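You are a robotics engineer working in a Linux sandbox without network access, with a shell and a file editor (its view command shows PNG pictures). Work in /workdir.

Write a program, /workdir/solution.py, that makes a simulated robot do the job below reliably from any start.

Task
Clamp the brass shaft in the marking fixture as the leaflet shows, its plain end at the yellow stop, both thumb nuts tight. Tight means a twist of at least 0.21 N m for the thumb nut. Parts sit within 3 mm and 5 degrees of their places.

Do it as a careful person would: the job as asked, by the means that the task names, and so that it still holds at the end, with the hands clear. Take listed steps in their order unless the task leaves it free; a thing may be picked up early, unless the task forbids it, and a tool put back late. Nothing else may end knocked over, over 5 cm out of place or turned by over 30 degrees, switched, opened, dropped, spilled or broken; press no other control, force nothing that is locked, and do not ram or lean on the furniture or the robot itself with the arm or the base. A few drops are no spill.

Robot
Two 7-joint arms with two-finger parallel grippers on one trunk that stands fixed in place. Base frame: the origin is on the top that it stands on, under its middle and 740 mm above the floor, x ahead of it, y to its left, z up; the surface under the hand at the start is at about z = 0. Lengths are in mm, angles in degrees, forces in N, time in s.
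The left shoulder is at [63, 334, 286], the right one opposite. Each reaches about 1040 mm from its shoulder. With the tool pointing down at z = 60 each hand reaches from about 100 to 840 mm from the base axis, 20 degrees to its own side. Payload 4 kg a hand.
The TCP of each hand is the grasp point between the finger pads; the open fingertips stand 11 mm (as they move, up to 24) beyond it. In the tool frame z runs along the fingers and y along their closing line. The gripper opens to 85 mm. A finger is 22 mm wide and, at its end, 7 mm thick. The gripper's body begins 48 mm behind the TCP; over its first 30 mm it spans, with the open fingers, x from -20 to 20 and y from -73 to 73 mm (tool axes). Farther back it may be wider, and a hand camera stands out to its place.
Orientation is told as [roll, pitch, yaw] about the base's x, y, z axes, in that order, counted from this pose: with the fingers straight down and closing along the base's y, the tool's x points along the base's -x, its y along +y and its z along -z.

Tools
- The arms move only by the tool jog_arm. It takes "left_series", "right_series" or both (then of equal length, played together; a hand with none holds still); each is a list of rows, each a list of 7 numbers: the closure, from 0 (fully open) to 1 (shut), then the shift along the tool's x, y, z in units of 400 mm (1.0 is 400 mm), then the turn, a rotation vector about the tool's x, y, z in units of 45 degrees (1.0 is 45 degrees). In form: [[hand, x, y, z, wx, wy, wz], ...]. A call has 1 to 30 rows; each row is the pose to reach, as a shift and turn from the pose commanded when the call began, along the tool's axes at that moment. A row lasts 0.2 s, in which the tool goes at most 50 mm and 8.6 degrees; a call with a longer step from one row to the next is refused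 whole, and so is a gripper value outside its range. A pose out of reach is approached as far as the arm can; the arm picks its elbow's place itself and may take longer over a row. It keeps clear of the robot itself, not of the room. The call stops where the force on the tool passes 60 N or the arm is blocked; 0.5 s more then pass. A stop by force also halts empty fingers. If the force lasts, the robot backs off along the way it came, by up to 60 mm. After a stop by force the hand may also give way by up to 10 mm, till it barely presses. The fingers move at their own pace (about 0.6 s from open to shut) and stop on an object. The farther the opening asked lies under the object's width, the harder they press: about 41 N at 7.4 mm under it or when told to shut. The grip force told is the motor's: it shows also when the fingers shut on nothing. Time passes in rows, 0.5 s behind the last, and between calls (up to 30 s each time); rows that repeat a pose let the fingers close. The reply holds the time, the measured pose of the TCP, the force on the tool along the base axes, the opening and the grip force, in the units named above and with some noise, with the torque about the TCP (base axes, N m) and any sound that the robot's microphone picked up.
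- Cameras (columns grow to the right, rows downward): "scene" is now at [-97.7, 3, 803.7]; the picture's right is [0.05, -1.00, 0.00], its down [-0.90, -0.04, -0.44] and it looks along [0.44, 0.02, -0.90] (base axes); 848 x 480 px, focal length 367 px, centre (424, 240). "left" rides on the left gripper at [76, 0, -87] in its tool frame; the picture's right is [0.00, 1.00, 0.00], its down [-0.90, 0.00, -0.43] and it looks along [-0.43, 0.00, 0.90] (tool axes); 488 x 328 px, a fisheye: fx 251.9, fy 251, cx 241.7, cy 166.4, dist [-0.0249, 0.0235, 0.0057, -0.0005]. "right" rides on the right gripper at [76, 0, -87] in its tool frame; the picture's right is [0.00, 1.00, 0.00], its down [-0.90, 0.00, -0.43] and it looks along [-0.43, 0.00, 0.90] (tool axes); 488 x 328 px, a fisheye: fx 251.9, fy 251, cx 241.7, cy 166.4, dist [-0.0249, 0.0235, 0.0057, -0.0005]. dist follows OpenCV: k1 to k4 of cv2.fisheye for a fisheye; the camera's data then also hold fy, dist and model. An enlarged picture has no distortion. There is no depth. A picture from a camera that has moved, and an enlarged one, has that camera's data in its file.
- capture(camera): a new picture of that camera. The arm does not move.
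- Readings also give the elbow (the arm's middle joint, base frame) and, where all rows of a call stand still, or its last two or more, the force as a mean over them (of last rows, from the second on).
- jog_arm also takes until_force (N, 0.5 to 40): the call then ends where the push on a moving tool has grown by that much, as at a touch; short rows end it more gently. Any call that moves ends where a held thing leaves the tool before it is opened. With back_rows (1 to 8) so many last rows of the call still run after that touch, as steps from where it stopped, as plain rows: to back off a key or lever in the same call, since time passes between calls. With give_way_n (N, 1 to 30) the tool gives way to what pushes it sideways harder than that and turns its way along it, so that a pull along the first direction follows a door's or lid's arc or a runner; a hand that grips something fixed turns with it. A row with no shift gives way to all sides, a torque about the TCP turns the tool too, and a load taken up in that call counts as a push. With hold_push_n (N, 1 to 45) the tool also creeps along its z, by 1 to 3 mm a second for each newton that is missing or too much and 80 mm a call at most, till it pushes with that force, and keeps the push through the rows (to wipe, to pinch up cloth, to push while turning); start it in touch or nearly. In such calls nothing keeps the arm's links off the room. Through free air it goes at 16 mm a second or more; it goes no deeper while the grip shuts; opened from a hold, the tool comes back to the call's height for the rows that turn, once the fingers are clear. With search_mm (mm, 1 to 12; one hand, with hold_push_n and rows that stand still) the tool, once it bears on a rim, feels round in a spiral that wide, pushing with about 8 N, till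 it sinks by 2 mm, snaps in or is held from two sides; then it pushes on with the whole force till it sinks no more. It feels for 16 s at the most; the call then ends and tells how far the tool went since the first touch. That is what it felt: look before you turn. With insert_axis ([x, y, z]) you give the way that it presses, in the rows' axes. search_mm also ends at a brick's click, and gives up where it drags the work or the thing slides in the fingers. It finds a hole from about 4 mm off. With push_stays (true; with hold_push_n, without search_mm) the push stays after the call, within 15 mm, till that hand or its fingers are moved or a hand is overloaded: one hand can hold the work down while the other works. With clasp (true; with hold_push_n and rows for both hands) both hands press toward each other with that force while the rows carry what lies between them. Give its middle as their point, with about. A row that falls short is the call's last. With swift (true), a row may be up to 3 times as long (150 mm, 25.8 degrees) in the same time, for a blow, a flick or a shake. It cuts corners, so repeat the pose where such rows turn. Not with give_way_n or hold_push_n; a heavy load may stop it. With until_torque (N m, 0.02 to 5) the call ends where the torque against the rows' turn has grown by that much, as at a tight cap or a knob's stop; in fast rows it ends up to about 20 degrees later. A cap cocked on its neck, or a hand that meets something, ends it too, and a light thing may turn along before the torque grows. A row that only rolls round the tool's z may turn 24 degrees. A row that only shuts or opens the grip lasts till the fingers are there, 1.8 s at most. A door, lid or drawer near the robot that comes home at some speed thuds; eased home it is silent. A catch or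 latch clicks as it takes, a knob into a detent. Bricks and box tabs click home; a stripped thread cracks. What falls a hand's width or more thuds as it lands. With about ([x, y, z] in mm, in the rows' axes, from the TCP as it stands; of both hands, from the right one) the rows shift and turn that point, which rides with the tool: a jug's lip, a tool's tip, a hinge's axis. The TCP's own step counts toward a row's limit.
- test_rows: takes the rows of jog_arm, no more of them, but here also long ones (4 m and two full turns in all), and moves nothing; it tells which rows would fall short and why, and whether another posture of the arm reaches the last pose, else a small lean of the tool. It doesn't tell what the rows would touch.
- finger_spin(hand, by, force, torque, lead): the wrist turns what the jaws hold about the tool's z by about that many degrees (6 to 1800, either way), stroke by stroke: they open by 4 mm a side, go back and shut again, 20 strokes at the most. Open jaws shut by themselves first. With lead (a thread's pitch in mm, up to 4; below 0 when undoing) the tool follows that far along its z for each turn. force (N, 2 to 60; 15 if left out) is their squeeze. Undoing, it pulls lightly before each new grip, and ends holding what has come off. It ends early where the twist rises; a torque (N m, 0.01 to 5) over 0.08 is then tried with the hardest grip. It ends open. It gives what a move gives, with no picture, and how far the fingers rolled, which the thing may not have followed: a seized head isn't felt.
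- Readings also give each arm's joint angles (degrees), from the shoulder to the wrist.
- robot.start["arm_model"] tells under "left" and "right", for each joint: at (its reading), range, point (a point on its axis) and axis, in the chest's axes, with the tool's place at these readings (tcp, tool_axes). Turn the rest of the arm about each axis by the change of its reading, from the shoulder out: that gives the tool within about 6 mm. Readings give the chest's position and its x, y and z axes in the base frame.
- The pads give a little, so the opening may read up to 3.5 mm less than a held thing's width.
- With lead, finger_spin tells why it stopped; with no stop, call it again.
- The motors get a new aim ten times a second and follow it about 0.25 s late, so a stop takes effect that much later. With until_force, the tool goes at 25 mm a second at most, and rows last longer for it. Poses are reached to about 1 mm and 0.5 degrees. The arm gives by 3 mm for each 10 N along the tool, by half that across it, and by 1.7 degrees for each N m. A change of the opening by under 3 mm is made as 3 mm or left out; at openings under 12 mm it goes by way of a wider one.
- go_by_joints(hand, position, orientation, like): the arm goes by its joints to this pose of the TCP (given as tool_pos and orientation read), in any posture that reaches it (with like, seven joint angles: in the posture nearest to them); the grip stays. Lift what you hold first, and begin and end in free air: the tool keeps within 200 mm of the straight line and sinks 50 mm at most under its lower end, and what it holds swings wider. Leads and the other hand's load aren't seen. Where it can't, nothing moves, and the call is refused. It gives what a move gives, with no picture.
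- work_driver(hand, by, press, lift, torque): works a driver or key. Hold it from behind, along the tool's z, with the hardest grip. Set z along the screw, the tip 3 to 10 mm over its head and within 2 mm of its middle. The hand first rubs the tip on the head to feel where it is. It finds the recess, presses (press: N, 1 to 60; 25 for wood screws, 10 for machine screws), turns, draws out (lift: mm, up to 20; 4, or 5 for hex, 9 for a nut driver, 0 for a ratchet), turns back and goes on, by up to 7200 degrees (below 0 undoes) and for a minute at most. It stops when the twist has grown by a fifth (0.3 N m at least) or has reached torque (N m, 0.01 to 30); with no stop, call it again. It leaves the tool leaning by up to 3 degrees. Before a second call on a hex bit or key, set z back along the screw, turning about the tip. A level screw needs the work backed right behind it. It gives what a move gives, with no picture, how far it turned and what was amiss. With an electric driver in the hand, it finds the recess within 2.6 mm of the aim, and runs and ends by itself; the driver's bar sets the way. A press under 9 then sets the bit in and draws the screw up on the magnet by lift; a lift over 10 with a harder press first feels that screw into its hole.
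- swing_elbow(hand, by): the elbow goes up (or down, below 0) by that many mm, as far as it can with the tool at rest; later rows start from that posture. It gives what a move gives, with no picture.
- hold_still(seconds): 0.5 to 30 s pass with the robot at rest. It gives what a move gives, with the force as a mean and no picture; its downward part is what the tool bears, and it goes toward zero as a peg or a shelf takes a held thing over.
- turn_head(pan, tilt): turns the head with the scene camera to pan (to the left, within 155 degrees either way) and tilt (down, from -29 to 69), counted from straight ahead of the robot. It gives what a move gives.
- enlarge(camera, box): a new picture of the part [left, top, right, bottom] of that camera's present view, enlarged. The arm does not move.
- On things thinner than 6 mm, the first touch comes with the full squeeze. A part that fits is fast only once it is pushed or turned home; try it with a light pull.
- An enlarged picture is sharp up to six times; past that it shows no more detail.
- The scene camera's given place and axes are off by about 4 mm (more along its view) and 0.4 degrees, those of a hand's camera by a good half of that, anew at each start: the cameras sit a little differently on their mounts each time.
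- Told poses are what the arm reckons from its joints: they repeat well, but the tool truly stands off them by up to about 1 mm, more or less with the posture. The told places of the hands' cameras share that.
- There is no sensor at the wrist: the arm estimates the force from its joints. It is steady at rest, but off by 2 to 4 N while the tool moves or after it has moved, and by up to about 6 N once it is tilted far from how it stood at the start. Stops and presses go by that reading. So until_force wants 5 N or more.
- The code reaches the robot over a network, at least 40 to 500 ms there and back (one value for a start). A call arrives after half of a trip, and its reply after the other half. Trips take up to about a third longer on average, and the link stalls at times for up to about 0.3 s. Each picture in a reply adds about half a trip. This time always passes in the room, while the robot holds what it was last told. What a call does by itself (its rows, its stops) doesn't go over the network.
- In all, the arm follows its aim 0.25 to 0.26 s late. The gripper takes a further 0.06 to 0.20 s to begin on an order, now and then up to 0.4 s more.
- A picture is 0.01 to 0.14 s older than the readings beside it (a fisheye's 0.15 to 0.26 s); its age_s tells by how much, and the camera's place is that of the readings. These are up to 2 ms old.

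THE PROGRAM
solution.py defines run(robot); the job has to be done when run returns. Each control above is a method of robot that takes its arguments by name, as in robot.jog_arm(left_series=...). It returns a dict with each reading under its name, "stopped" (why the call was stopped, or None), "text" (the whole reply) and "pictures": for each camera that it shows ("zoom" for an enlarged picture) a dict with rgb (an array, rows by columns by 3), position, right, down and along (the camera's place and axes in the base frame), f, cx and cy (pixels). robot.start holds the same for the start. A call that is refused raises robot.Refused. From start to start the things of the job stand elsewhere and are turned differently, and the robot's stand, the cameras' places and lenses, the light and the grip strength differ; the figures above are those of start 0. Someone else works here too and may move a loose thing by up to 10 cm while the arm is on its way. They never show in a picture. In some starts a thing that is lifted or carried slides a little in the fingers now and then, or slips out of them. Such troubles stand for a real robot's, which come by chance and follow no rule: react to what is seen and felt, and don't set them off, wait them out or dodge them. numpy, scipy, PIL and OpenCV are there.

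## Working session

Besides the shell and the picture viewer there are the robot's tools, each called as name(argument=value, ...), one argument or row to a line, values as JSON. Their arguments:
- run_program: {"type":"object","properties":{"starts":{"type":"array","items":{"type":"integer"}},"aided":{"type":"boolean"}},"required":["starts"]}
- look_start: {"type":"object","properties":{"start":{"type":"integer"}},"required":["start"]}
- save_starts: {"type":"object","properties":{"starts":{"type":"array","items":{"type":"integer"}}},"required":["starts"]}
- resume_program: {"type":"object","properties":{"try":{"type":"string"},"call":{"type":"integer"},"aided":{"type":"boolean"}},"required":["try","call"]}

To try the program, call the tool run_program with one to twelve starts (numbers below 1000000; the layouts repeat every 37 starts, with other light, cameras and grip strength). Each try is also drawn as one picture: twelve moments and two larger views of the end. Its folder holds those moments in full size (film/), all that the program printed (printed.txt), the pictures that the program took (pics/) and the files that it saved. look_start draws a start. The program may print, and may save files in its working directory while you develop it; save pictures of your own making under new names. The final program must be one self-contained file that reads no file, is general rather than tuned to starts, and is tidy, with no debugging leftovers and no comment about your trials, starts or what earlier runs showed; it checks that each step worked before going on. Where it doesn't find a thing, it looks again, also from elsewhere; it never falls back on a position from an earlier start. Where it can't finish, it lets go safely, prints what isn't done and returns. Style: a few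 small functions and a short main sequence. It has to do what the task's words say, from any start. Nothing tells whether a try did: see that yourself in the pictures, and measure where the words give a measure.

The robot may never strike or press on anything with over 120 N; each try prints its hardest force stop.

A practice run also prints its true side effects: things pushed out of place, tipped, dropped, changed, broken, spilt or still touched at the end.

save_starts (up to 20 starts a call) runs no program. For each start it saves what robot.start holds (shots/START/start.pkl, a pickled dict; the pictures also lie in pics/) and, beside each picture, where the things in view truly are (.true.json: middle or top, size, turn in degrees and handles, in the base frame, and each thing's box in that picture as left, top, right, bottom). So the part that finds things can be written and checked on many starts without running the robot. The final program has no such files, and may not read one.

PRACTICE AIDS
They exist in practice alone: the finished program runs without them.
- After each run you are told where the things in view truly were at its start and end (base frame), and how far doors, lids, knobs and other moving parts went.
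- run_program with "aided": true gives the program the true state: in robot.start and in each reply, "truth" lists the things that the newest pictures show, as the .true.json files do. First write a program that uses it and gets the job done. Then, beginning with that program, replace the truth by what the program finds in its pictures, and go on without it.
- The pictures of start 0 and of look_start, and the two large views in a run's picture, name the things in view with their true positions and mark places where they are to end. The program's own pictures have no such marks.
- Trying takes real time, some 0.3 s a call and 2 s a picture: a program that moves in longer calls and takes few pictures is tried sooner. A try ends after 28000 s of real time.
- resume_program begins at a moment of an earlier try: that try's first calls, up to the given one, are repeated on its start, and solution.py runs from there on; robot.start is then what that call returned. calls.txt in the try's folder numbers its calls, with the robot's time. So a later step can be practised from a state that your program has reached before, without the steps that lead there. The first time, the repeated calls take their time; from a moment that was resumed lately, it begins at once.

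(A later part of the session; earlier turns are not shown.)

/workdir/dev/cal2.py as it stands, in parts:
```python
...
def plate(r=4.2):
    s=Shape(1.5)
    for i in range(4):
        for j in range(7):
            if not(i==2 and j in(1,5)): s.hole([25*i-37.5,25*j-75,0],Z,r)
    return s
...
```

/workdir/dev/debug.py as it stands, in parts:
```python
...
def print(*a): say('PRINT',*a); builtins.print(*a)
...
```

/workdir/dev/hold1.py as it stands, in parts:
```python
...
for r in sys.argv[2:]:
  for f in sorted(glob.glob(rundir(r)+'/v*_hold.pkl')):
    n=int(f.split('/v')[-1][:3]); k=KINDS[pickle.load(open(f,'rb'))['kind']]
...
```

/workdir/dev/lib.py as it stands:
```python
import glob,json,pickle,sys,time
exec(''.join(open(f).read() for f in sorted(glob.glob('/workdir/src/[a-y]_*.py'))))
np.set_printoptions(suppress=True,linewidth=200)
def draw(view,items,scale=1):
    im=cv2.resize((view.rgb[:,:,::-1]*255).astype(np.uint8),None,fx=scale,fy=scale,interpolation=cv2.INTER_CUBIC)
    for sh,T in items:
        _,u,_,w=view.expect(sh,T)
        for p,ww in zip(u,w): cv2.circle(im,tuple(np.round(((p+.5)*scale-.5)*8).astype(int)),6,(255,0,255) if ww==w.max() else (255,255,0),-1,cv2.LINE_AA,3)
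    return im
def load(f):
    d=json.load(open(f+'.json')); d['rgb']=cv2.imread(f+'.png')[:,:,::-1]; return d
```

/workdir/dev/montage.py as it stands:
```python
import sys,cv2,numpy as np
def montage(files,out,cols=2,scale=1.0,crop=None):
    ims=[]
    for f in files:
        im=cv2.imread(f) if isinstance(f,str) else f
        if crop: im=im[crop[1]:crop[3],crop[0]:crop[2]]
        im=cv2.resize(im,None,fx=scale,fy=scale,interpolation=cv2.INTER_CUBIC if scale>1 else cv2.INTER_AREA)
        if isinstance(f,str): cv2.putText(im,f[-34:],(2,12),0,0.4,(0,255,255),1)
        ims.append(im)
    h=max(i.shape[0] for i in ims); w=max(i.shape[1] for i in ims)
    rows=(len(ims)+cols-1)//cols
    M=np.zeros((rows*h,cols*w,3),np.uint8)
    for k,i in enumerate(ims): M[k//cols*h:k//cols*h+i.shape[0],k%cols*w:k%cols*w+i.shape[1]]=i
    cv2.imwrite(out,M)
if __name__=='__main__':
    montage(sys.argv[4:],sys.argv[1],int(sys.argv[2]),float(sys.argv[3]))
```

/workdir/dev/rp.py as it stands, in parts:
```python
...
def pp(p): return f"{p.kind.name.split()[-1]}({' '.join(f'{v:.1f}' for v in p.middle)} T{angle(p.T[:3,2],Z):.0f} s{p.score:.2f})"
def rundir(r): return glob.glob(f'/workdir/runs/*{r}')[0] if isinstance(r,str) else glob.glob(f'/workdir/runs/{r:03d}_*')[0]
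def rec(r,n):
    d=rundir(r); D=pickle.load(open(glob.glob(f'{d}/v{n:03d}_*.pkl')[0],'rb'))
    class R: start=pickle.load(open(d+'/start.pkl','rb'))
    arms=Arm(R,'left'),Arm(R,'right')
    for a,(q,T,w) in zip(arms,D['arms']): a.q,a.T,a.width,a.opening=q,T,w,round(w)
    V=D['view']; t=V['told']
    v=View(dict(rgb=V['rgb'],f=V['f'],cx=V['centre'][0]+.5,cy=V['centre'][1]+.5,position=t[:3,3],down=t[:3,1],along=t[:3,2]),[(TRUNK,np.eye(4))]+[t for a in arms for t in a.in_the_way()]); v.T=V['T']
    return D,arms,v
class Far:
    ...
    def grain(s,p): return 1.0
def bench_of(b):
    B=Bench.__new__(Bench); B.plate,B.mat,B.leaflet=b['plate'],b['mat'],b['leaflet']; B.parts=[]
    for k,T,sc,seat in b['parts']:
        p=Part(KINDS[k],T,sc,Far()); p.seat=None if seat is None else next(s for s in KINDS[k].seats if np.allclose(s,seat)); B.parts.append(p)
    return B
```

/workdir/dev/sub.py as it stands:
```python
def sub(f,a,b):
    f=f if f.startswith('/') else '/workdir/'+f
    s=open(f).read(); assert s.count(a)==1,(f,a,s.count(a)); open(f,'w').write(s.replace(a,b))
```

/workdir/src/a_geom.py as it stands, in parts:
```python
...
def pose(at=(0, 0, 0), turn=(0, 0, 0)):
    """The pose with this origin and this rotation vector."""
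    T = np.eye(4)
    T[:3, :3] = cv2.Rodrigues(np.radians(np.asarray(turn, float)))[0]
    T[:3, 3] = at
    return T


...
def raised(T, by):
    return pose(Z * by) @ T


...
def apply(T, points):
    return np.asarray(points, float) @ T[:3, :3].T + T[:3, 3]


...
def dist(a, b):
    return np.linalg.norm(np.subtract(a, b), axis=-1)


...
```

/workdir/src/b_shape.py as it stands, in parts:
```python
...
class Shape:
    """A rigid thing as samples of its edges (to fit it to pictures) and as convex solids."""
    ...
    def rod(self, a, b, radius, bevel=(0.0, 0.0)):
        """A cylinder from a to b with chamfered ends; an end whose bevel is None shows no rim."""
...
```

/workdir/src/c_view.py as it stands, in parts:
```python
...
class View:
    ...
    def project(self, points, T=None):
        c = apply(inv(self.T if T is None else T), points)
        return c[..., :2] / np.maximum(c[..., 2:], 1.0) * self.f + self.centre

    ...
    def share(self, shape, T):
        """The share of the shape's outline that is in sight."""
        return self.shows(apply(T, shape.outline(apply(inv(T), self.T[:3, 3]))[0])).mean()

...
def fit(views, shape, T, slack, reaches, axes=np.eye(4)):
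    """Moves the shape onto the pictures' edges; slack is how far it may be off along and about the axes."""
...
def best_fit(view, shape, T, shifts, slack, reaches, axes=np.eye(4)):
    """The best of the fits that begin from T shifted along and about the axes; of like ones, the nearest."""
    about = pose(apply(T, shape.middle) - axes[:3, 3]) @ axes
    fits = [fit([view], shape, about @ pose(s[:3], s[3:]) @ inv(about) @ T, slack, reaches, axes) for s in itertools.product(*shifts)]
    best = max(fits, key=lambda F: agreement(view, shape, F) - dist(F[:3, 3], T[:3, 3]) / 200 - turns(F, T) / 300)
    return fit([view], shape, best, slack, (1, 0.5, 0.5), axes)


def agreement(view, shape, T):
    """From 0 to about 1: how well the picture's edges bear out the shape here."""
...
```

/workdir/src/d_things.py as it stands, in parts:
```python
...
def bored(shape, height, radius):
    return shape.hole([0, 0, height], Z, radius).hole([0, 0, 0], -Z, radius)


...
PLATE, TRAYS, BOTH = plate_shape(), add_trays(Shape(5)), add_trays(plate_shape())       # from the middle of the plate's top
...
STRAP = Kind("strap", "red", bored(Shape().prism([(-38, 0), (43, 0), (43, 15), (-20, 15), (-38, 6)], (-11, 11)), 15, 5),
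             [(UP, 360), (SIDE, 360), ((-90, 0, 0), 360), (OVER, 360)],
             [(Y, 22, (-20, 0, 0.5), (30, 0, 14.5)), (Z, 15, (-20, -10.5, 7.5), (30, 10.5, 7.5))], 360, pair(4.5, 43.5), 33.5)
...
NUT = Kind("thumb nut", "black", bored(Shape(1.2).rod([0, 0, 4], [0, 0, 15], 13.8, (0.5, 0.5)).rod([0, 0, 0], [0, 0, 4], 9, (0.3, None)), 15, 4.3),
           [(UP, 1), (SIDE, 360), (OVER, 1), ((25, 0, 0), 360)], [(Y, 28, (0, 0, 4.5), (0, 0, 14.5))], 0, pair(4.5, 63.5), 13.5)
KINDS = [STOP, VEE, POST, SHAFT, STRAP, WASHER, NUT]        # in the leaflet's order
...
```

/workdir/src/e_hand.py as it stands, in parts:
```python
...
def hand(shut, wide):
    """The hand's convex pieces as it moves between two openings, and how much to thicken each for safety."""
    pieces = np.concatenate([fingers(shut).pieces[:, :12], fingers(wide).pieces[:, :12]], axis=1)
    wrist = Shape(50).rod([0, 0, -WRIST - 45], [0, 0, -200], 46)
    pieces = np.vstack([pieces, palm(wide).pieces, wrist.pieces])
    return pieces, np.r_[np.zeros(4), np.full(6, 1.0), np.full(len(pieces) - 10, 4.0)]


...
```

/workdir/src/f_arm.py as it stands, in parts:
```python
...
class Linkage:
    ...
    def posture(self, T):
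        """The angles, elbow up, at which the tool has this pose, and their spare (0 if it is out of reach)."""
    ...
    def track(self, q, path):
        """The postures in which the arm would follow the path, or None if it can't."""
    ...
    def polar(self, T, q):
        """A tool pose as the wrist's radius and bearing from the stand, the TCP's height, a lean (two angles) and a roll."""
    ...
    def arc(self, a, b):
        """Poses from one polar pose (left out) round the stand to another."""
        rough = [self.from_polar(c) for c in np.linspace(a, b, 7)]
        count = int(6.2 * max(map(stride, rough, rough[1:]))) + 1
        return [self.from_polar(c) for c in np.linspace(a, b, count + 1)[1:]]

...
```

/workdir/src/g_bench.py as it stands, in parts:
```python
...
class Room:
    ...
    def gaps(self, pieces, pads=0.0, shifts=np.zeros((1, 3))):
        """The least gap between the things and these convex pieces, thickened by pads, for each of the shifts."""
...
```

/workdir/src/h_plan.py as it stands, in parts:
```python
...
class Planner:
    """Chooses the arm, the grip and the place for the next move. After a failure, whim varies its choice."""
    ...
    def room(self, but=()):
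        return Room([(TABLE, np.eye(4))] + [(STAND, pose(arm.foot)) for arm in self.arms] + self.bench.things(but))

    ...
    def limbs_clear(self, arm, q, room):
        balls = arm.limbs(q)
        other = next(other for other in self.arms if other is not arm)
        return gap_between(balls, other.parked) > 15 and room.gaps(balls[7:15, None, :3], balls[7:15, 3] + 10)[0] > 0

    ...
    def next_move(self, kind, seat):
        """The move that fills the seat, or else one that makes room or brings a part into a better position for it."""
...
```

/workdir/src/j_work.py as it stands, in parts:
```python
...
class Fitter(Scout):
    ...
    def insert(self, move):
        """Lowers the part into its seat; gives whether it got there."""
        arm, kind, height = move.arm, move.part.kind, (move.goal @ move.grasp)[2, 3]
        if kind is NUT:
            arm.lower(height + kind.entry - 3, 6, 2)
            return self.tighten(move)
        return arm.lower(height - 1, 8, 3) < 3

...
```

View /tmp/m.png

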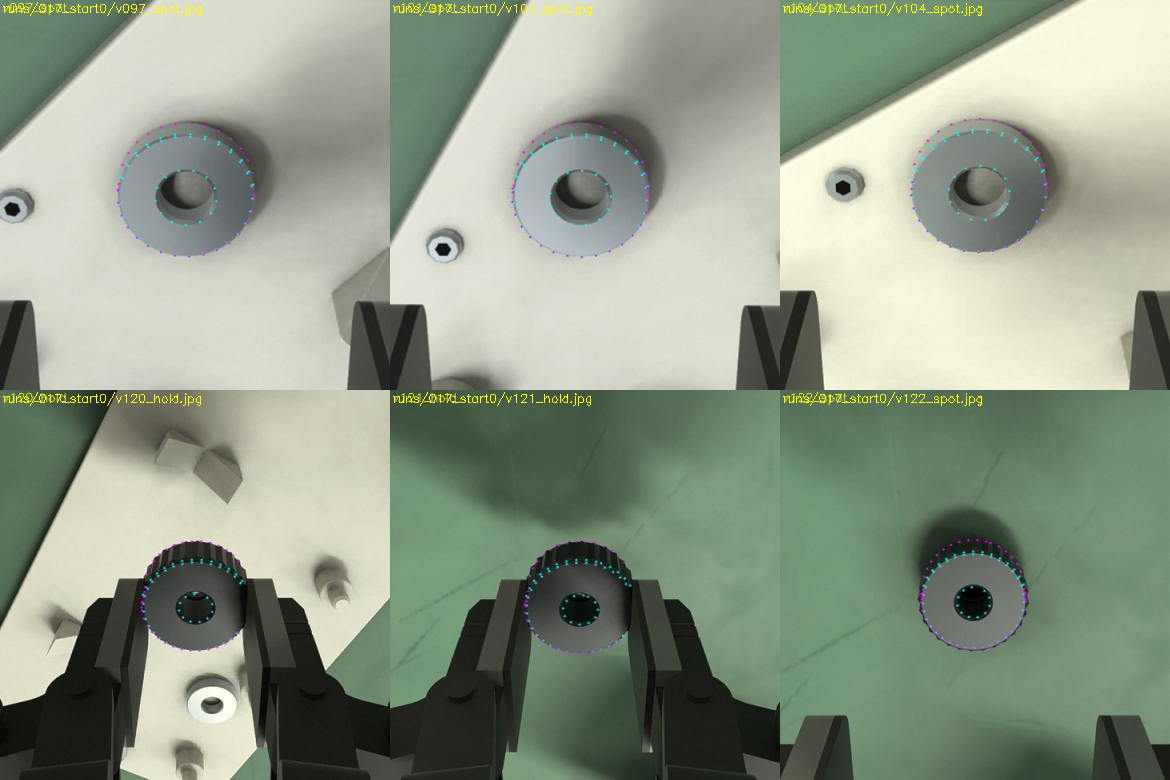

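```bash
cd /workdir && dev/lg 017_start0 'plan shaft' 75 190 | grep -v _spot
```

```text
c369 plan shaft(420.5 -192.4 10.9 T90 s0.72) seat left w24 c1.5 L0/0 TRUE[1.5 1.4 2.1]T1
c374 plan shaft(420.0 -192.3 13.2 T89 s0.78) seat left w24 c1.1 L1/0 TRUE[ 2. 1.3 -0.2]T1
c379 plan shaft(419.9 -192.2 14.0 T90 s0.82) seat left w24 c1.1 L0/0 TRUE[ 2.1 1.2 -1. ]T1
c382 lower left -0.2 moved [ 0.2 0.8 -44.9] dF [-0.4 0.6 0.9]
c386 v065_hold slip (0 0.3 -0.3 | 0 -0.9 -0.1) a0.78 w24.0 shaft(420.2 -192.7 59.2 T89 s0.82) seat left w24 c1.8 L1/1 TRUE[ 0.8 0.7 -1.2]T1
c386 took w 24.0
c390 v066_hold slip (2.8 0.9 0.2 | 0 -1.0 0) a0.75 w24.0 plate (-2.4 -0.3 -0.5 | 0 0 -0.1) shaft(279.1 101.3 104.6 T89 s0.82) seat left w24 c0.4 L2/2 TRUE[ 1.9 1.7 -1.6]T1
c393 v067_hold slip (0.2 0.2 -0.8 | 0 1.0 0) a0.81 w24.0 plate (0.1 0.1 0.3 | 0 0 0) shaft(278.2 102.9 76.3 T92 s0.82) seat left w24 c0.4 L1/1 TRUE[ 1.8 2.1 -2.3]T2
c395 lower left 1.5 moved [ 0.1 -0.5 -24.6] dF [-2. -0.4 3. ]
c399 confirm shaft(277.5 103.3 50.5 T90 s0.75) SEATED (0.3 0.3 0.1 | 0 -0.1 -89.9) TRUE[ 2.5 1.7 -1.5]T0
c399 plan strap(434.4 16.7 9.5 T3 s1.00) seat right w22 c2.7 L3/0 TRUE[-0.4 0.3 -1.5]T0
c405 plan strap(434.5 14.9 7.4 T0 s0.91) seat right w22 c2.4 L0/0 TRUE[-0.5 2.1 0.6]T0
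c410 plan strap(434.8 15.3 8.2 T0 s0.97) seat right w22 c2.2 L0/0 TRUE[-0.8 1.7 -0.2]T0
c414 lower left -0.5 moved [ -0.2 0.2 -45.4] dF [1.4 0.6 0.9]
c418 v071_hold slip (0.0 0.7 -0.1 | 0 -0.1 0) a0.88 w22.0 strap(435.6 15.2 53.5 T0 s0.97) seat right w22 c2.1 L0/0 TRUE[-0.6 0.8 -0.5]T0
c418 took w 22.0
c421 v072_hold slip (0.8 -0.3 -0.2 | 0 -0.1 0.1) a0.94 w22.0 plate (1.4 -0.5 0.1 | 0 0 -0.1) strap(310.5 44.3 137.9 T0 s0.97) seat right w22 c0.6 L0/0 TRUE[-0.5 0.7 -0.9]T0
c424 v073_hold slip (-0.2 0.3 0.1 | -0.1 -0.1 0) a0.86 w22.0 plate (-0.7 1.3 -1.7 | 0 0 0) strap(310.6 43.6 107.9 T0 s0.97) seat right w22 c0.6 L0/0 TRUE[ 0.4 1.4 -0.9]T0
c426 lower left 36.2 moved [ 0.2 0.1 -1.7] dF [-0.4 -0.4 1.4]
c429 v074_hold slip (0.2 0 -0.1 | 0 0 0) a0.88 w22.0 plate (0.3 -2.1 0.5 | 0 0 0) strap(310.8 45.6 105.5 T0 s0.97) seat right w22 c0.6 L0/0 TRUE[ 0.2 1.4 -0.5]T0
c431 lower left 1.4 moved [ 0.2 0.1 -37.4] dF [ 2.5 -0.3 4. ]
c435 confirm strap(310.7 43.6 68.4 T0 s0.92) SEATED (0.2 0.2 -0.7 | 0 0 0) TRUE[ 0.3 0.4 -0.4]T0
c435 plan strap(170.5 -292.3 6.1 T3 s0.98) seat left w22 c3.9 L3/0 TRUE[1.5 1.3 1.9]T0
c437 PRINT Trying again: the left arm found no clear path.
c441 plan strap(170.5 -292.3 6.1 T3 s0.98) seat left w22 c6.3 L8/7 TRUE[1.5 1.3 1.9]T0
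c441 PRINT Trying again: the left arm found no clear path.
c445 plan strap(170.5 -292.3 6.1 T3 s0.98) seat left w22 c4.4 L8/7 TRUE[1.5 1.3 1.9]T0
c445 PRINT Trying again: the left arm found no clear path.
c449 plan strap(170.5 -292.3 6.1 T3 s0.98) seat left w22 c5.6 L3/0 TRUE[1.5 1.3 1.9]T0
c449 PRINT Trying again: the left arm found no clear path.
c453 plan strap(170.5 -292.3 6.1 T3 s0.98) seat left w22 c5.0 L15/15 TRUE[1.5 1.3 1.9]T0
c458 plan strap(172.3 -293.5 3.8 T2 s0.71) seat left w22 c5.8 L6/8 TRUE[-0.3 2.5 4.2]T0
c463 plan strap(173.0 -293.2 5.7 T0 s0.48) seat left w22 c5.1 L0/0 TRUE[-1. 2.2 2.3]T0
c466 lower left -0.4 moved [ 0.1 0.4 -45.5] dF [ 0. 1.1 -0.3]
c470 v078_hold slip (-2.7 1.0 -2.1 | 0.1 -3.9 0.2) a0.63 w22.0 strap(170.1 -292.2 52.2 T4 s0.48) seat left w22 c3.1 L4/4 TRUE[ 1.9 0.2 -0.2]T0
c470 took w 22.0
c473 v079_hold slip (0.4 -0.2 -2.0 | 0 -7.7 -0.2) a0.64 w22.0 plate (-0.1 0.6 1.5 | 0 0 0.1) strap(311.1 144.1 137.8 T8 s0.48) seat left w22 c1.7 L12/12 TRUE[ 0.9 0.9 -1.8]T4
c476 v080_hold slip (0.4 -0.1 -0.6 | 0.2 0.4 -0.1) a0.66 w22.0 plate (0.8 0 1.2 | 0 0 0) strap(310.5 144.2 107.1 T0 s0.48) seat left w22 c1.4 L11/11 TRUE[ 0.5 0.8 -3.1]T11
c481 lower left 37.3 moved [-0.4 0.1 -1.3] dF [-0.1 0.2 1.9]
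c484 v081_hold slip (-0.2 -0.4 0.2 | 0 -0.3 0.1) a0.66 w22.0 plate (-0.2 0.2 0.1 | 0 0 0) strap(311.2 144.9 108.1 T1 s0.48) seat left w22 c1.4 L12/12 TRUE[ 0.8 1.1 -3.1]T11
c489 lower left 37.0 moved [ 0.4 -0.3 -1.3] dF [ 0.6 -0.4 2. ]
c492 v082_hold slip (0.2 0 -0.2 | 0 0.2 0) a0.65 w22.0 plate (0.3 -0.1 0 | 0 0 0) strap(310.7 144.8 108.2 T0 s0.48) seat left w22 c1.4 L11/11 TRUE[ 0.3 1.2 -2.2]T11
c497 lower left 37.0 moved [ 0. -0.1 -2. ] dF [-0.9 0.5 1.2]
c500 v083_hold slip (0.0 0.2 0.5 | 0 -0.3 0.4) a0.61 w22.0 plate (-0.1 -0.2 -0.1 | 0 0 0) strap(311.7 144.4 107.5 T0 s0.48) seat left w22 c1.4 L12/12 TRUE[ 0.3 0.6 -2.5]T11
c505 lower left 36.9 moved [ 0.2 -0.3 -2. ] dF [-0.1 0.9 1.6]
c508 v084_hold slip (-0.4 0 0.1 | 0 0 -0.1) a0.60 w22.0 plate (-0.1 0.1 0 | 0 0 0) strap(311.4 144.5 107.8 T0 s0.48) seat left w22 c1.4 L12/12 TRUE[ 0.6 0.5 -1.8]T12
c510 lower left 36.5 moved [-0.3 0. -1.6] dF [-0.9 0.1 1.2]
c513 v085_hold slip (0.4 -0.1 0 | 0.1 0 -0.3) a0.63 w22.0 plate (0.1 0.1 0 | 0 0 0) strap(312.3 144.0 108.4 T0 s0.48) seat left w22 c1.4 L12/12 TRUE[ 0.7 1. -2.4]T11
c513 PRINT Trying again: the strap did not go down to its place.
c518 lower left 114.4 moved [ 0. 0.2 -25.8] dF [-3.3 1.5 1. ]
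c534 plan strap(399.8 156.9 7.3 T0 s0.94) seat left w22 c3.0 L7/8 TRUE[3.2 1.1 6.7]T161
c538 plan strap(402.2 156.9 11.5 T6 s0.73) seat right w22 c4.5 L9/15 TRUE[0.8 1.1 2.5]T161
c545 plan strap(403.6 156.7 11.5 T5 s0.77) seat right w22 c4.2 L10/15 TRUE[-0.6 1.3 2.5]T161
c550 plan strap(404.6 156.9 17.6 T13 s0.79) seat right w22 c3.4 L10/23 TRUE[-1.6 1.1 -3.6]T161
c556 lower left 0.2 moved [ 0.5 0.5 -45.2] dF [ 0.1 -0.2 0.8]
c560 v092_hold slip (0.2 1.1 0 | 0 -2.6 -0.1) a0.71 w22.0 strap(404.8 155.4 63.2 T15 s0.79) seat right w22 c3.0 L25/25 TRUE[-0.8 0.6 -3.2]T161
c560 took w 22.0
c564 v093_hold slip (-1.3 -0.7 1.7 | -0.1 -0.3 0.1) a0.73 w22.0 plate (1.9 0.8 -0.1 | 0 0 -0.2) strap(311.3 143.5 135.5 T0 s0.79) seat right w22 c1.5 L25/25 TRUE[-0.3 0.5 -1.5]T177
c567 v094_hold slip (0.0 0.1 0 | -0.1 0.2 -0.1) a0.76 w22.0 plate (0 0.2 -0.6 | 0 0 0) strap(313.7 145.5 108.4 T0 s0.79) seat right w22 c1.5 L25/25 TRUE[-0.7 -0.5 -1.4]T177
c572 lower left 0.4 moved [ -0.2 0. -37.5] dF [-3.2 0.6 1.2]
c576 confirm strap(313.7 145.1 69.9 T0 s0.87) SEATED (0.1 0.1 0 | 0 0 0) TRUE[-1.7 -0.1 -2.9]T176
```

```bash
cd /workdir && dev/py dev/montage.py /tmp/m.png 4 0.7 runs/017_start0/v07[3-9]_*.jpg runs/017_start0/v080_*.jpg runs/017_start0/v08[6-9]_*.jpg runs/017_start0/v09[0-5]_*.jpg; ls runs/017_start0/v08[6-9]* 
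```

```text
runs/017_start0/v086_spot.jpg
runs/017_start0/v086_spot.pkl
runs/017_start0/v087_spot.jpg
runs/017_start0/v087_spot.pkl
runs/017_start0/v088_spot.jpg
runs/017_start0/v088_spot.pkl
runs/017_start0/v089_spot.jpg
runs/017_start0/v089_spot.pkl
```

View /tmp/m.png

```text
read_image /tmp/m.png failed: ret.returncode=1, ret.stderr=b'convert: the picture is 5376x3405 pixels; each side may be at most 4096\n'
```

```bash
cd /workdir && cat dev/montage.py; dev/py dev/montage.py /tmp/m.png 4 0.7 runs/017_start0/v07[346789]_*.jpg runs/017_start0/v080_*.jpg runs/017_start0/v09[1-5]_*.jpg
```

```text
import sys,cv2,numpy as np
def montage(files,out,cols=2,scale=1.0,crop=None):
    ims=[]
    for f in files:
        im=cv2.imread(f) if isinstance(f,str) else f
        if crop: im=im[crop[1]:crop[3],crop[0]:crop[2]]
        im=cv2.resize(im,None,fx=scale,fy=scale,interpolation=cv2.INTER_CUBIC if scale>1 else cv2.INTER_AREA)
        if isinstance(f,str): cv2.putText(im,f[-34:],(2,12),0,0.4,(0,255,255),1)
        ims.append(im)
    h=max(i.shape[0] for i in ims); w=max(i.shape[1] for i in ims)
    rows=(len(ims)+cols-1)//cols
    M=np.zeros((rows*h,cols*w,3),np.uint8)
    for k,i in enumerate(ims): M[k//cols*h:k//cols*h+i.shape[0],k%cols*w:k%cols*w+i.shape[1]]=i
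    cv2.imwrite(out,M)
if __name__=='__main__':
    montage(sys.argv[4:],sys.argv[1],int(sys.argv[2]),float(sys.argv[3]))
```

View /tmp/m.png

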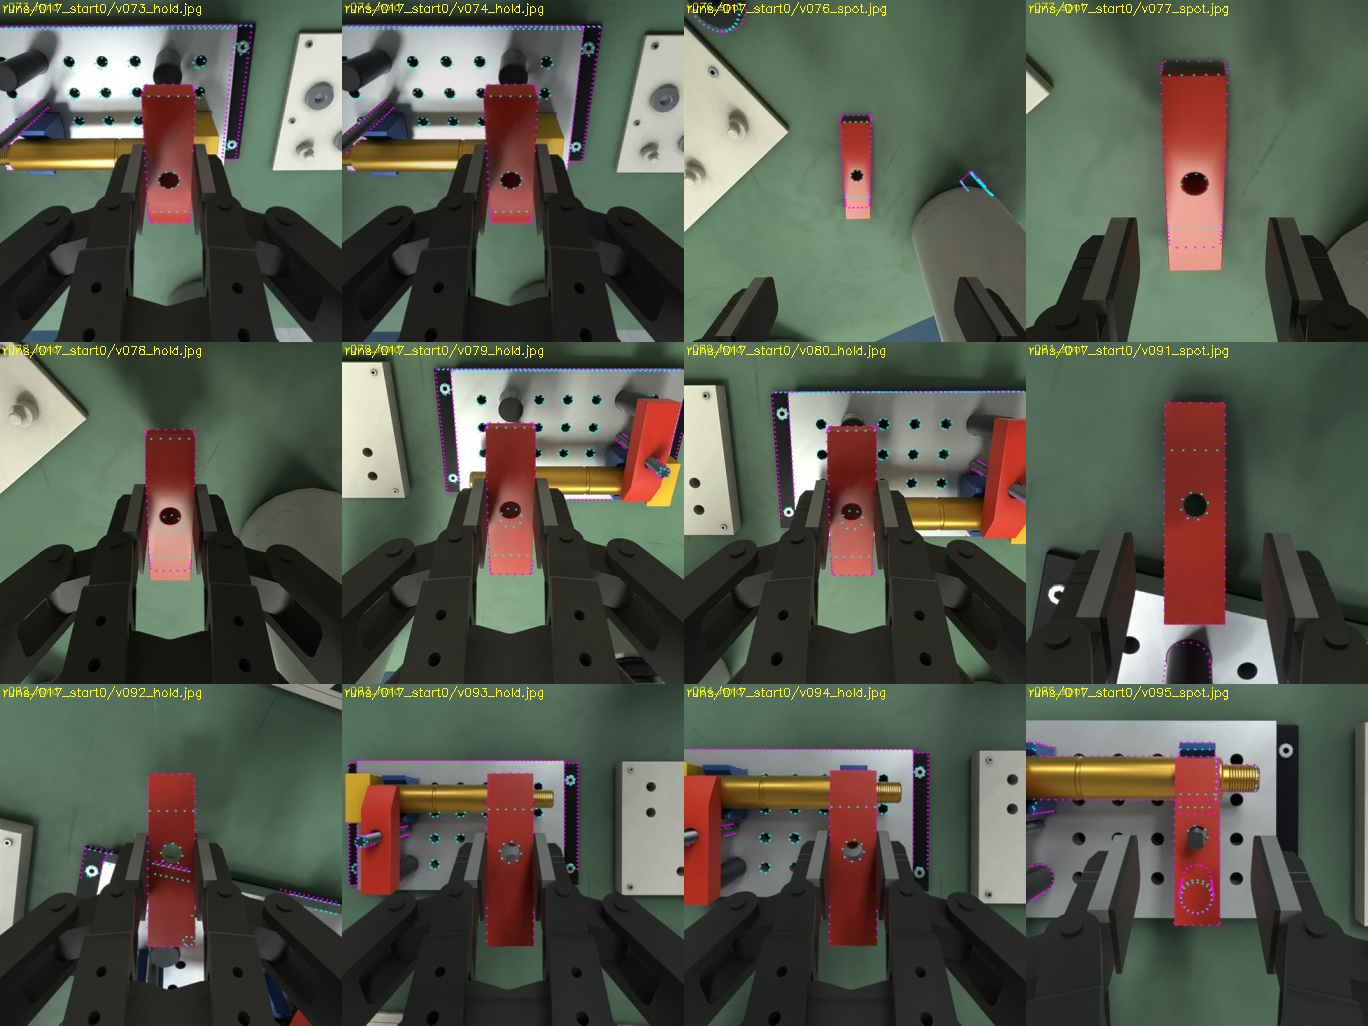

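```bash
cd /workdir && cat > /tmp/r1.py <<'E'
import sys; sys.path.insert(0,'/workdir/dev')
from rp import *
def why(P,arm,goal):
    room,(pieces,pads)=P.room(),hand(85,85)
    a,b=arm.polar(arm.T,arm.q),arm.polar(goal,arm.posture(goal)[0]); print(a.round(),b.round())
    for radius,height in itertools.product((0,340,270),(0,160,270,330)):
        ends=[np.r_[c[:2],max(c[2],height),c[3:]] for c in (a,b)]
        stops=[a,ends[0],*(np.array([radius,c[1],c[2],0,0,c[5]]) for c in ends if radius),ends[1],b]
        legs=[arm.arc(*two) for two in itertools.pairwise(stops)]
        path,across=sum(legs,[]),slice(len(legs[0])-1,1-len(legs[-1]) or None)
        g=[room.gaps(apply(T,pieces),pads+12)[0] for T in path[across]]
        post=arm.track(arm.q,path)
        print(radius,height,'gap',round(min(g),1),np.argmin(g),len(g),'track',bool(post),post and [i for i,q in enumerate(post[across]) if not P.limbs_clear(arm,q,room)])
for r,n,kind,si in (('017_start0',75,STRAP,1),):
    D,arms,v=rec(r,n); B=bench_of(D['after']); P=Planner(B,arms)
    for p in B.parts:
        if p.kind is kind and dist(p.T[:3,3],(B.plate@kind.seats[0])[:3,3])<5: p.seat=kind.seats[0]
    for a in arms: a.T=a.parking; a.q=a.posture(a.T)[0]
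    m=P.next_move(kind,kind.seats[si]); print(m.arm.side,m.cost,pp(m.part))
    why(P,m.arm,raised(m.start@m.grasp,110))
E
dev/py /tmp/r1.py; dev/lg 017_start15 'no clear' 1; grep -B3 -m1 'no clear' runs/017_start15/log.txt | cut -c1-200
```

```text
left 3.9428937779617295 strap(170.5 -292.3 6.1 T3 s0.98)
[250.  66. 330.  -0.   0.  -0.] [621. -79. 138.  -2.  -2.  41.]
0 0 gap -8.5 37 39 track True []
0 160 gap -8.5 37 39 track True []
0 270 gap -8.5 37 39 track True []
0 330 gap -8.5 38 39 track True []
340 0 gap -8.5 31 33 track True []
340 160 gap -8.5 31 33 track True []
340 270 gap -8.5 31 33 track True []
340 330 gap -8.5 32 33 track True []
270 0 gap -8.5 27 29 track True []
270 160 gap -8.5 27 29 track True []
270 270 gap -8.5 26 28 track False None
270 330 gap -8.5 27 28 track True []
c117 PRINT Trying again: the right arm found no clear path.
c121 plan block(17.5 213.2 20.1 T0 s0.92) seat right w20 c5.4 L7/8 TRUE[-1.5 -2.2 0.9]T0
[200s c114] v017_spot block(230.5 -4.3 28.6 T0 s0.94) lack ['heel post']
[200s c114] confirm block(230.3 -4.5 29.6 T0 s0.94) SEATED (0.1 0.4 0.0 | 0.0 -0.1 179.9) TRUE[-0.3 -0.5 -1.6]T0
[200s c114] plan block(17.5 213.2 20.1 T0 s0.92) seat right w20 c3.5 L7/8 TRUE[-1.5 -2.2  0.9]T0
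[210s c117] PRINT Trying again: the right arm found no clear path.
```

```bash
cd /workdir && cat > /tmp/r2.py <<'E'
import sys; sys.path.insert(0,'/workdir/dev')
from rp import *
for r in ('017_start0','017_start7','017_start15','017_start22'):
    out={'left':[],'right':[]}
    for f in sorted(glob.glob(rundir(r)+'/v*_hold.pkl')):
        n=int(f.split('/v')[-1][:3]); D,arms,v=rec(r,n); a=arms[D['side']=='right']; B=bench_of(D['before'])
        if dist(D['T'][:2,3],B.plate[:2,3])>100: continue
        k=KINDS[D['kind']]; TP=pose([round((B.plate[0,3]-5)/50)*50+5,round((B.plate[1,3]-45)/50)*50+45,18])
        v.things=v.robot+[(k.shape,D['T'])]+[p.thing for p in B.parts if p.seat is not None]
        P=best_fit(v,PLATE,B.plate,[(0,-3.5,3.5)]*2+[[0]]*4,[3.5,3.5,2,.15,.15,1],(3.5,3,2,1))
        out[D['side']].append(f"{k.name.split()[-1][:3]}"+str((P-TP)[:3,3].round(1)).replace('  ',' ').replace('[ ','[')+f"{agreement(v,PLATE,P):.1f}")
    for s in out: print(r,s,' '.join(out[s][::2]))
E
dev/py /tmp/r2.py
```

```text
017_start0 left blo[-0.4 0.4 1.1]1.0 blo[-2.2 -0.8 1. ]0.8 pos[0.2 -0.8 1.3]0.9 pos[0.1 -0.4 1.3]0.9 pos[-0.1 -0.6 1.3]0.9 pos[0.2 -0.5 1.3]0.9 pos[0.1 -0.4 1.1]0.9 pos[-0.1 -0.5 1.2]1.0 pos[0.1 -0.3 1. ]0.9 pos[0.2 -0.6 1.7]0.8 pos[-0. -0.6 1.4]0.8 sha[-2.3 -0.8 0.9]0.9 str[-1.5 -1.  0.5]0.6 str[-0.9 -0.8 1.9]0.9 str[-0.7 -1.1 1.8]1.0 str[-0.6 -0.9 1.8]0.9
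017_start0 right sto[1.2 -1.5 1.1]0.9 sto[1.3 -1.4 1. ]0.9 blo[-0.2 -1.1 1.2]0.7 str[-1.8 0.3 -0.6]0.6 str[1.3 -0.2 1.7]0.7
017_start7 left sto[-2.5 -1.7 1.1]0.8 blo[-2.4 -1.3 1.7]0.8
017_start7 right blo[1.3 -0.8 1.5]0.9 pos[1.8 -0.1 1.8]1.0 pos[1.7 -0.2 1.8]1.0 pos[1.6 -0.2 1.9]1.0 pos[1.5 -0.  1.8]1.0 pos[1.5 -0.1 1.8]1.0 pos[1.6 -0.3 1.8]1.0 pos[1.4 -0.3 1.8]1.0
017_start15 left sto[1.6 1.4 2. ]0.7 sto[1.6 1. 1.8]0.7 blo[0.3 1.2 1.8]1.1
017_start15 right 
017_start22 left sto[0.7 -1.4 1.8]0.8 blo[1.4 0.2 1.6]0.9 pos[1.4 -0.2 1.8]0.9 pos[1.2 0.3 1.3]0.7 pos[1.5 0.5 1.2]0.8 pos[1.5 0.5 1.3]0.8
017_start22 right blo[0.1 2.5 0.9]0.9 sha[0.7 2.1 1.6]0.7 sha[0.5 1.6 1.5]0.8 sha[0.4 1.6 1.8]0.7 sha[-0.3 1.3 2.4]0.7 sha[-0.7 -0.8 1.2]0.9 sha[-1.2 -1.  0.8]0.8
```

```bash
cd /workdir && cat > /tmp/r3.py <<'E'
import sys; sys.path.insert(0,'/workdir/dev')
from rp import *
ims=[]
for n in (119,120,122):
    D,arms,v=rec('017_start0',n)
    T=D['T'] if 'T' in D else min([p[1] for p in D['after']['parts'] if p[0]==6],key=lambda T:dist(v.project(T[:3,3]),np.array(v.rgb.shape[1::-1])/2))
    u=v.project(T[:3,3]).round().astype(int); h=int(24/v.grain(T[:3,3]))
    im=(v.rgb[u[1]-h:u[1]+h,u[0]-h:u[0]+h,::-1]**0.6*255).astype(np.uint8); ims.append(cv2.resize(im,(450,450),interpolation=cv2.INTER_CUBIC))
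    print([t for t in D['truth'] if 'nut' in t['name']][:1], v.T[:3,3].round(1))
montage(ims,'/tmp/m.png',3)
E
dev/py /tmp/r3.py
```

```text
[{'name': 'thumb nut', 'centre': [317.0, -190.0, 14.0], 'size': [28.0, 28.0, 15.0], 'yaw': 104.0, 'tilt': 0, 'foot_top_z': [6.0, 21.0]}] [ 350.3 -253.7  173.9]
[{'name': 'thumb nut', 'centre': [315.0, -191.0, 58.0], 'size': [28.0, 28.0, 15.0], 'yaw': 105.0, 'tilt': 1, 'foot_top_z': [50.0, 66.0]}] [ 350.5 -253.9  172.9]
[{'name': 'thumb nut', 'centre': [140.0, -98.0, 8.0], 'size': [28.0, 28.0, 15.0], 'yaw': 105.0, 'tilt': 0, 'foot_top_z': [0.0, 15.0]}] [ 175.  -159.7  193.3]
```

View /tmp/m.png

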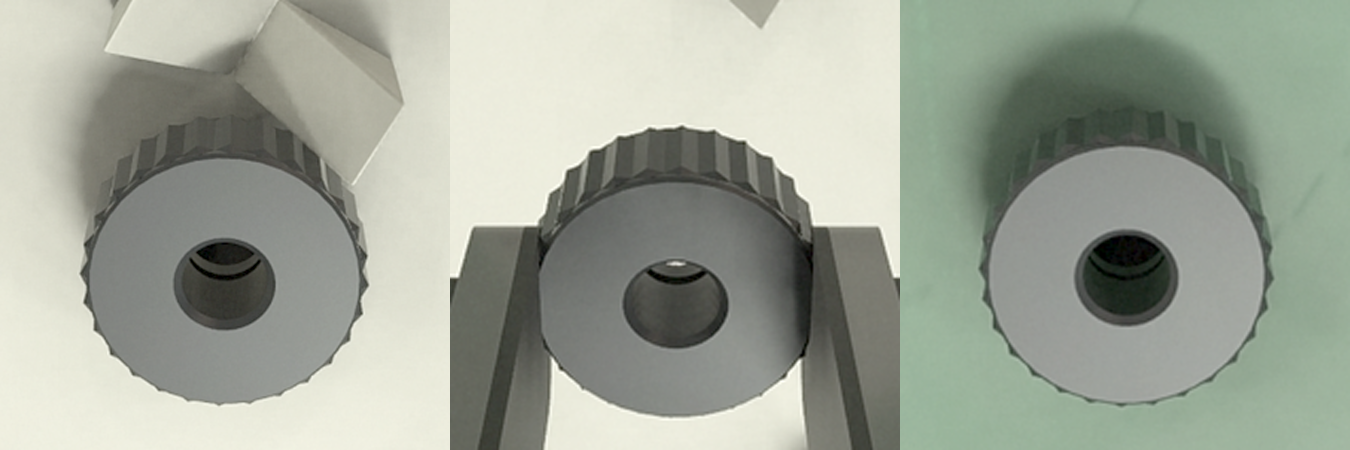

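```bash
cd /workdir && cat > /tmp/r4.py <<'E'
import sys; sys.path.insert(0,'/workdir/dev')
from rp import *
cases=[]
for n in (96,100,102,103,117,118,119,120,121,122):
    D,arms,v=rec('017_start0',n)
    for t in D['truth']:
        if 'nut' not in t['name']: continue
        T=pose(np.array(t['centre'])+[-1,-1,1.4-8])
        if v.share(NUT.shape,T)>0.5 and v.grain(T[:3,3])<0.6: cases.append((n,v,T))
print([(n,round(v.grain(T[:3,3]),2)) for n,v,T in cases])
for R,bev,hole in ((13.8,.5,4.3),(14,.9,5),(14,.7,5),(14.2,1,5),(14.1,.8,5),(14.3,1,5),(14.1,.8,4.4)):
    sh=bored(Shape(1.2).rod([0,0,4],[0,0,15],R,(bev,bev)).rod([0,0,0],[0,0,4],9,(0.3,None)),15,hole)
    F=[fit([v],sh,T,[5,5,5,1,1,1],(3,2,2,1,1,.5,.5)) for n,v,T in cases]
    print(R,bev,hole,np.round([(f-T)[2,3] for f,(n,v,T) in zip(F,cases)],1),np.mean([agreement(v,sh,f) for f,(n,v,T) in zip(F,cases)]).round(2))
E
dev/py /tmp/r4.py
```

```text
[(117, np.float64(0.46)), (118, np.float64(0.53)), (119, np.float64(0.16)), (120, np.float64(0.23)), (121, np.float64(0.22)), (122, np.float64(0.22))]
13.8 0.5 4.3 [ 4.7  4.3  2.2  1.9  2.2 -0.2] 0.81
14 0.9 5 [2.9 2.7 3.6 2.1 2.4 1.6] 0.82
14 0.7 5 [2.8 2.4 2.5 1.3 1.7 0.2] 0.83
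14.2 1 5 [1.  1.2 2.2 1.3 1.5 0.1] 0.81
14.1 0.8 5 [1.9 1.6 2.2 1.2 1.4 0.1] 0.82
14.3 1 5 [ 0.2  0.7  1.3  0.8  0.9 -0.1] 0.81
14.1 0.8 4.4 [ 2.   1.7  2.1  1.2  1.6 -0. ] 0.78
```

```bash
cd /workdir && cat dev/sub.py && dev/py - <<'E'
from sub import sub
sub('d_things', '''bored(Shape(1.2).rod([0, 0, 4], [0, 0, 15], 13.8, (0.5, 0.5)).rod([0, 0, 0], [0, 0, 4], 9, (0.3, None)), 15, 4.3),''',
 '''bored(Shape(1.2).rod([0, 0, 4], [0, 0, 15], 14.3, (1, 1)).rod([0, 0, 0], [0, 0, 4], 9, (0.3, None)), 15, 5),''')
E
grep -n "14.3" src/d_things.py
```

```text
def sub(f,a,b):
    f=f if f.startswith('/') else '/workdir/'+f
    s=open(f).read(); assert s.count(a)==1,(f,a,s.count(a)); open(f,'w').write(s.replace(a,b))Traceback (most recent call last):
  File "<stdin>", line 2, in <module>
  File "/workdir/dev/sub.py", line 3, in sub
    s=open(f).read(); assert s.count(a)==1,(f,a,s.count(a)); open(f,'w').write(s.replace(a,b))
      ~~~~^^^
FileNotFoundError: [Errno 2] No such file or directory: '/workdir/d_things'
```

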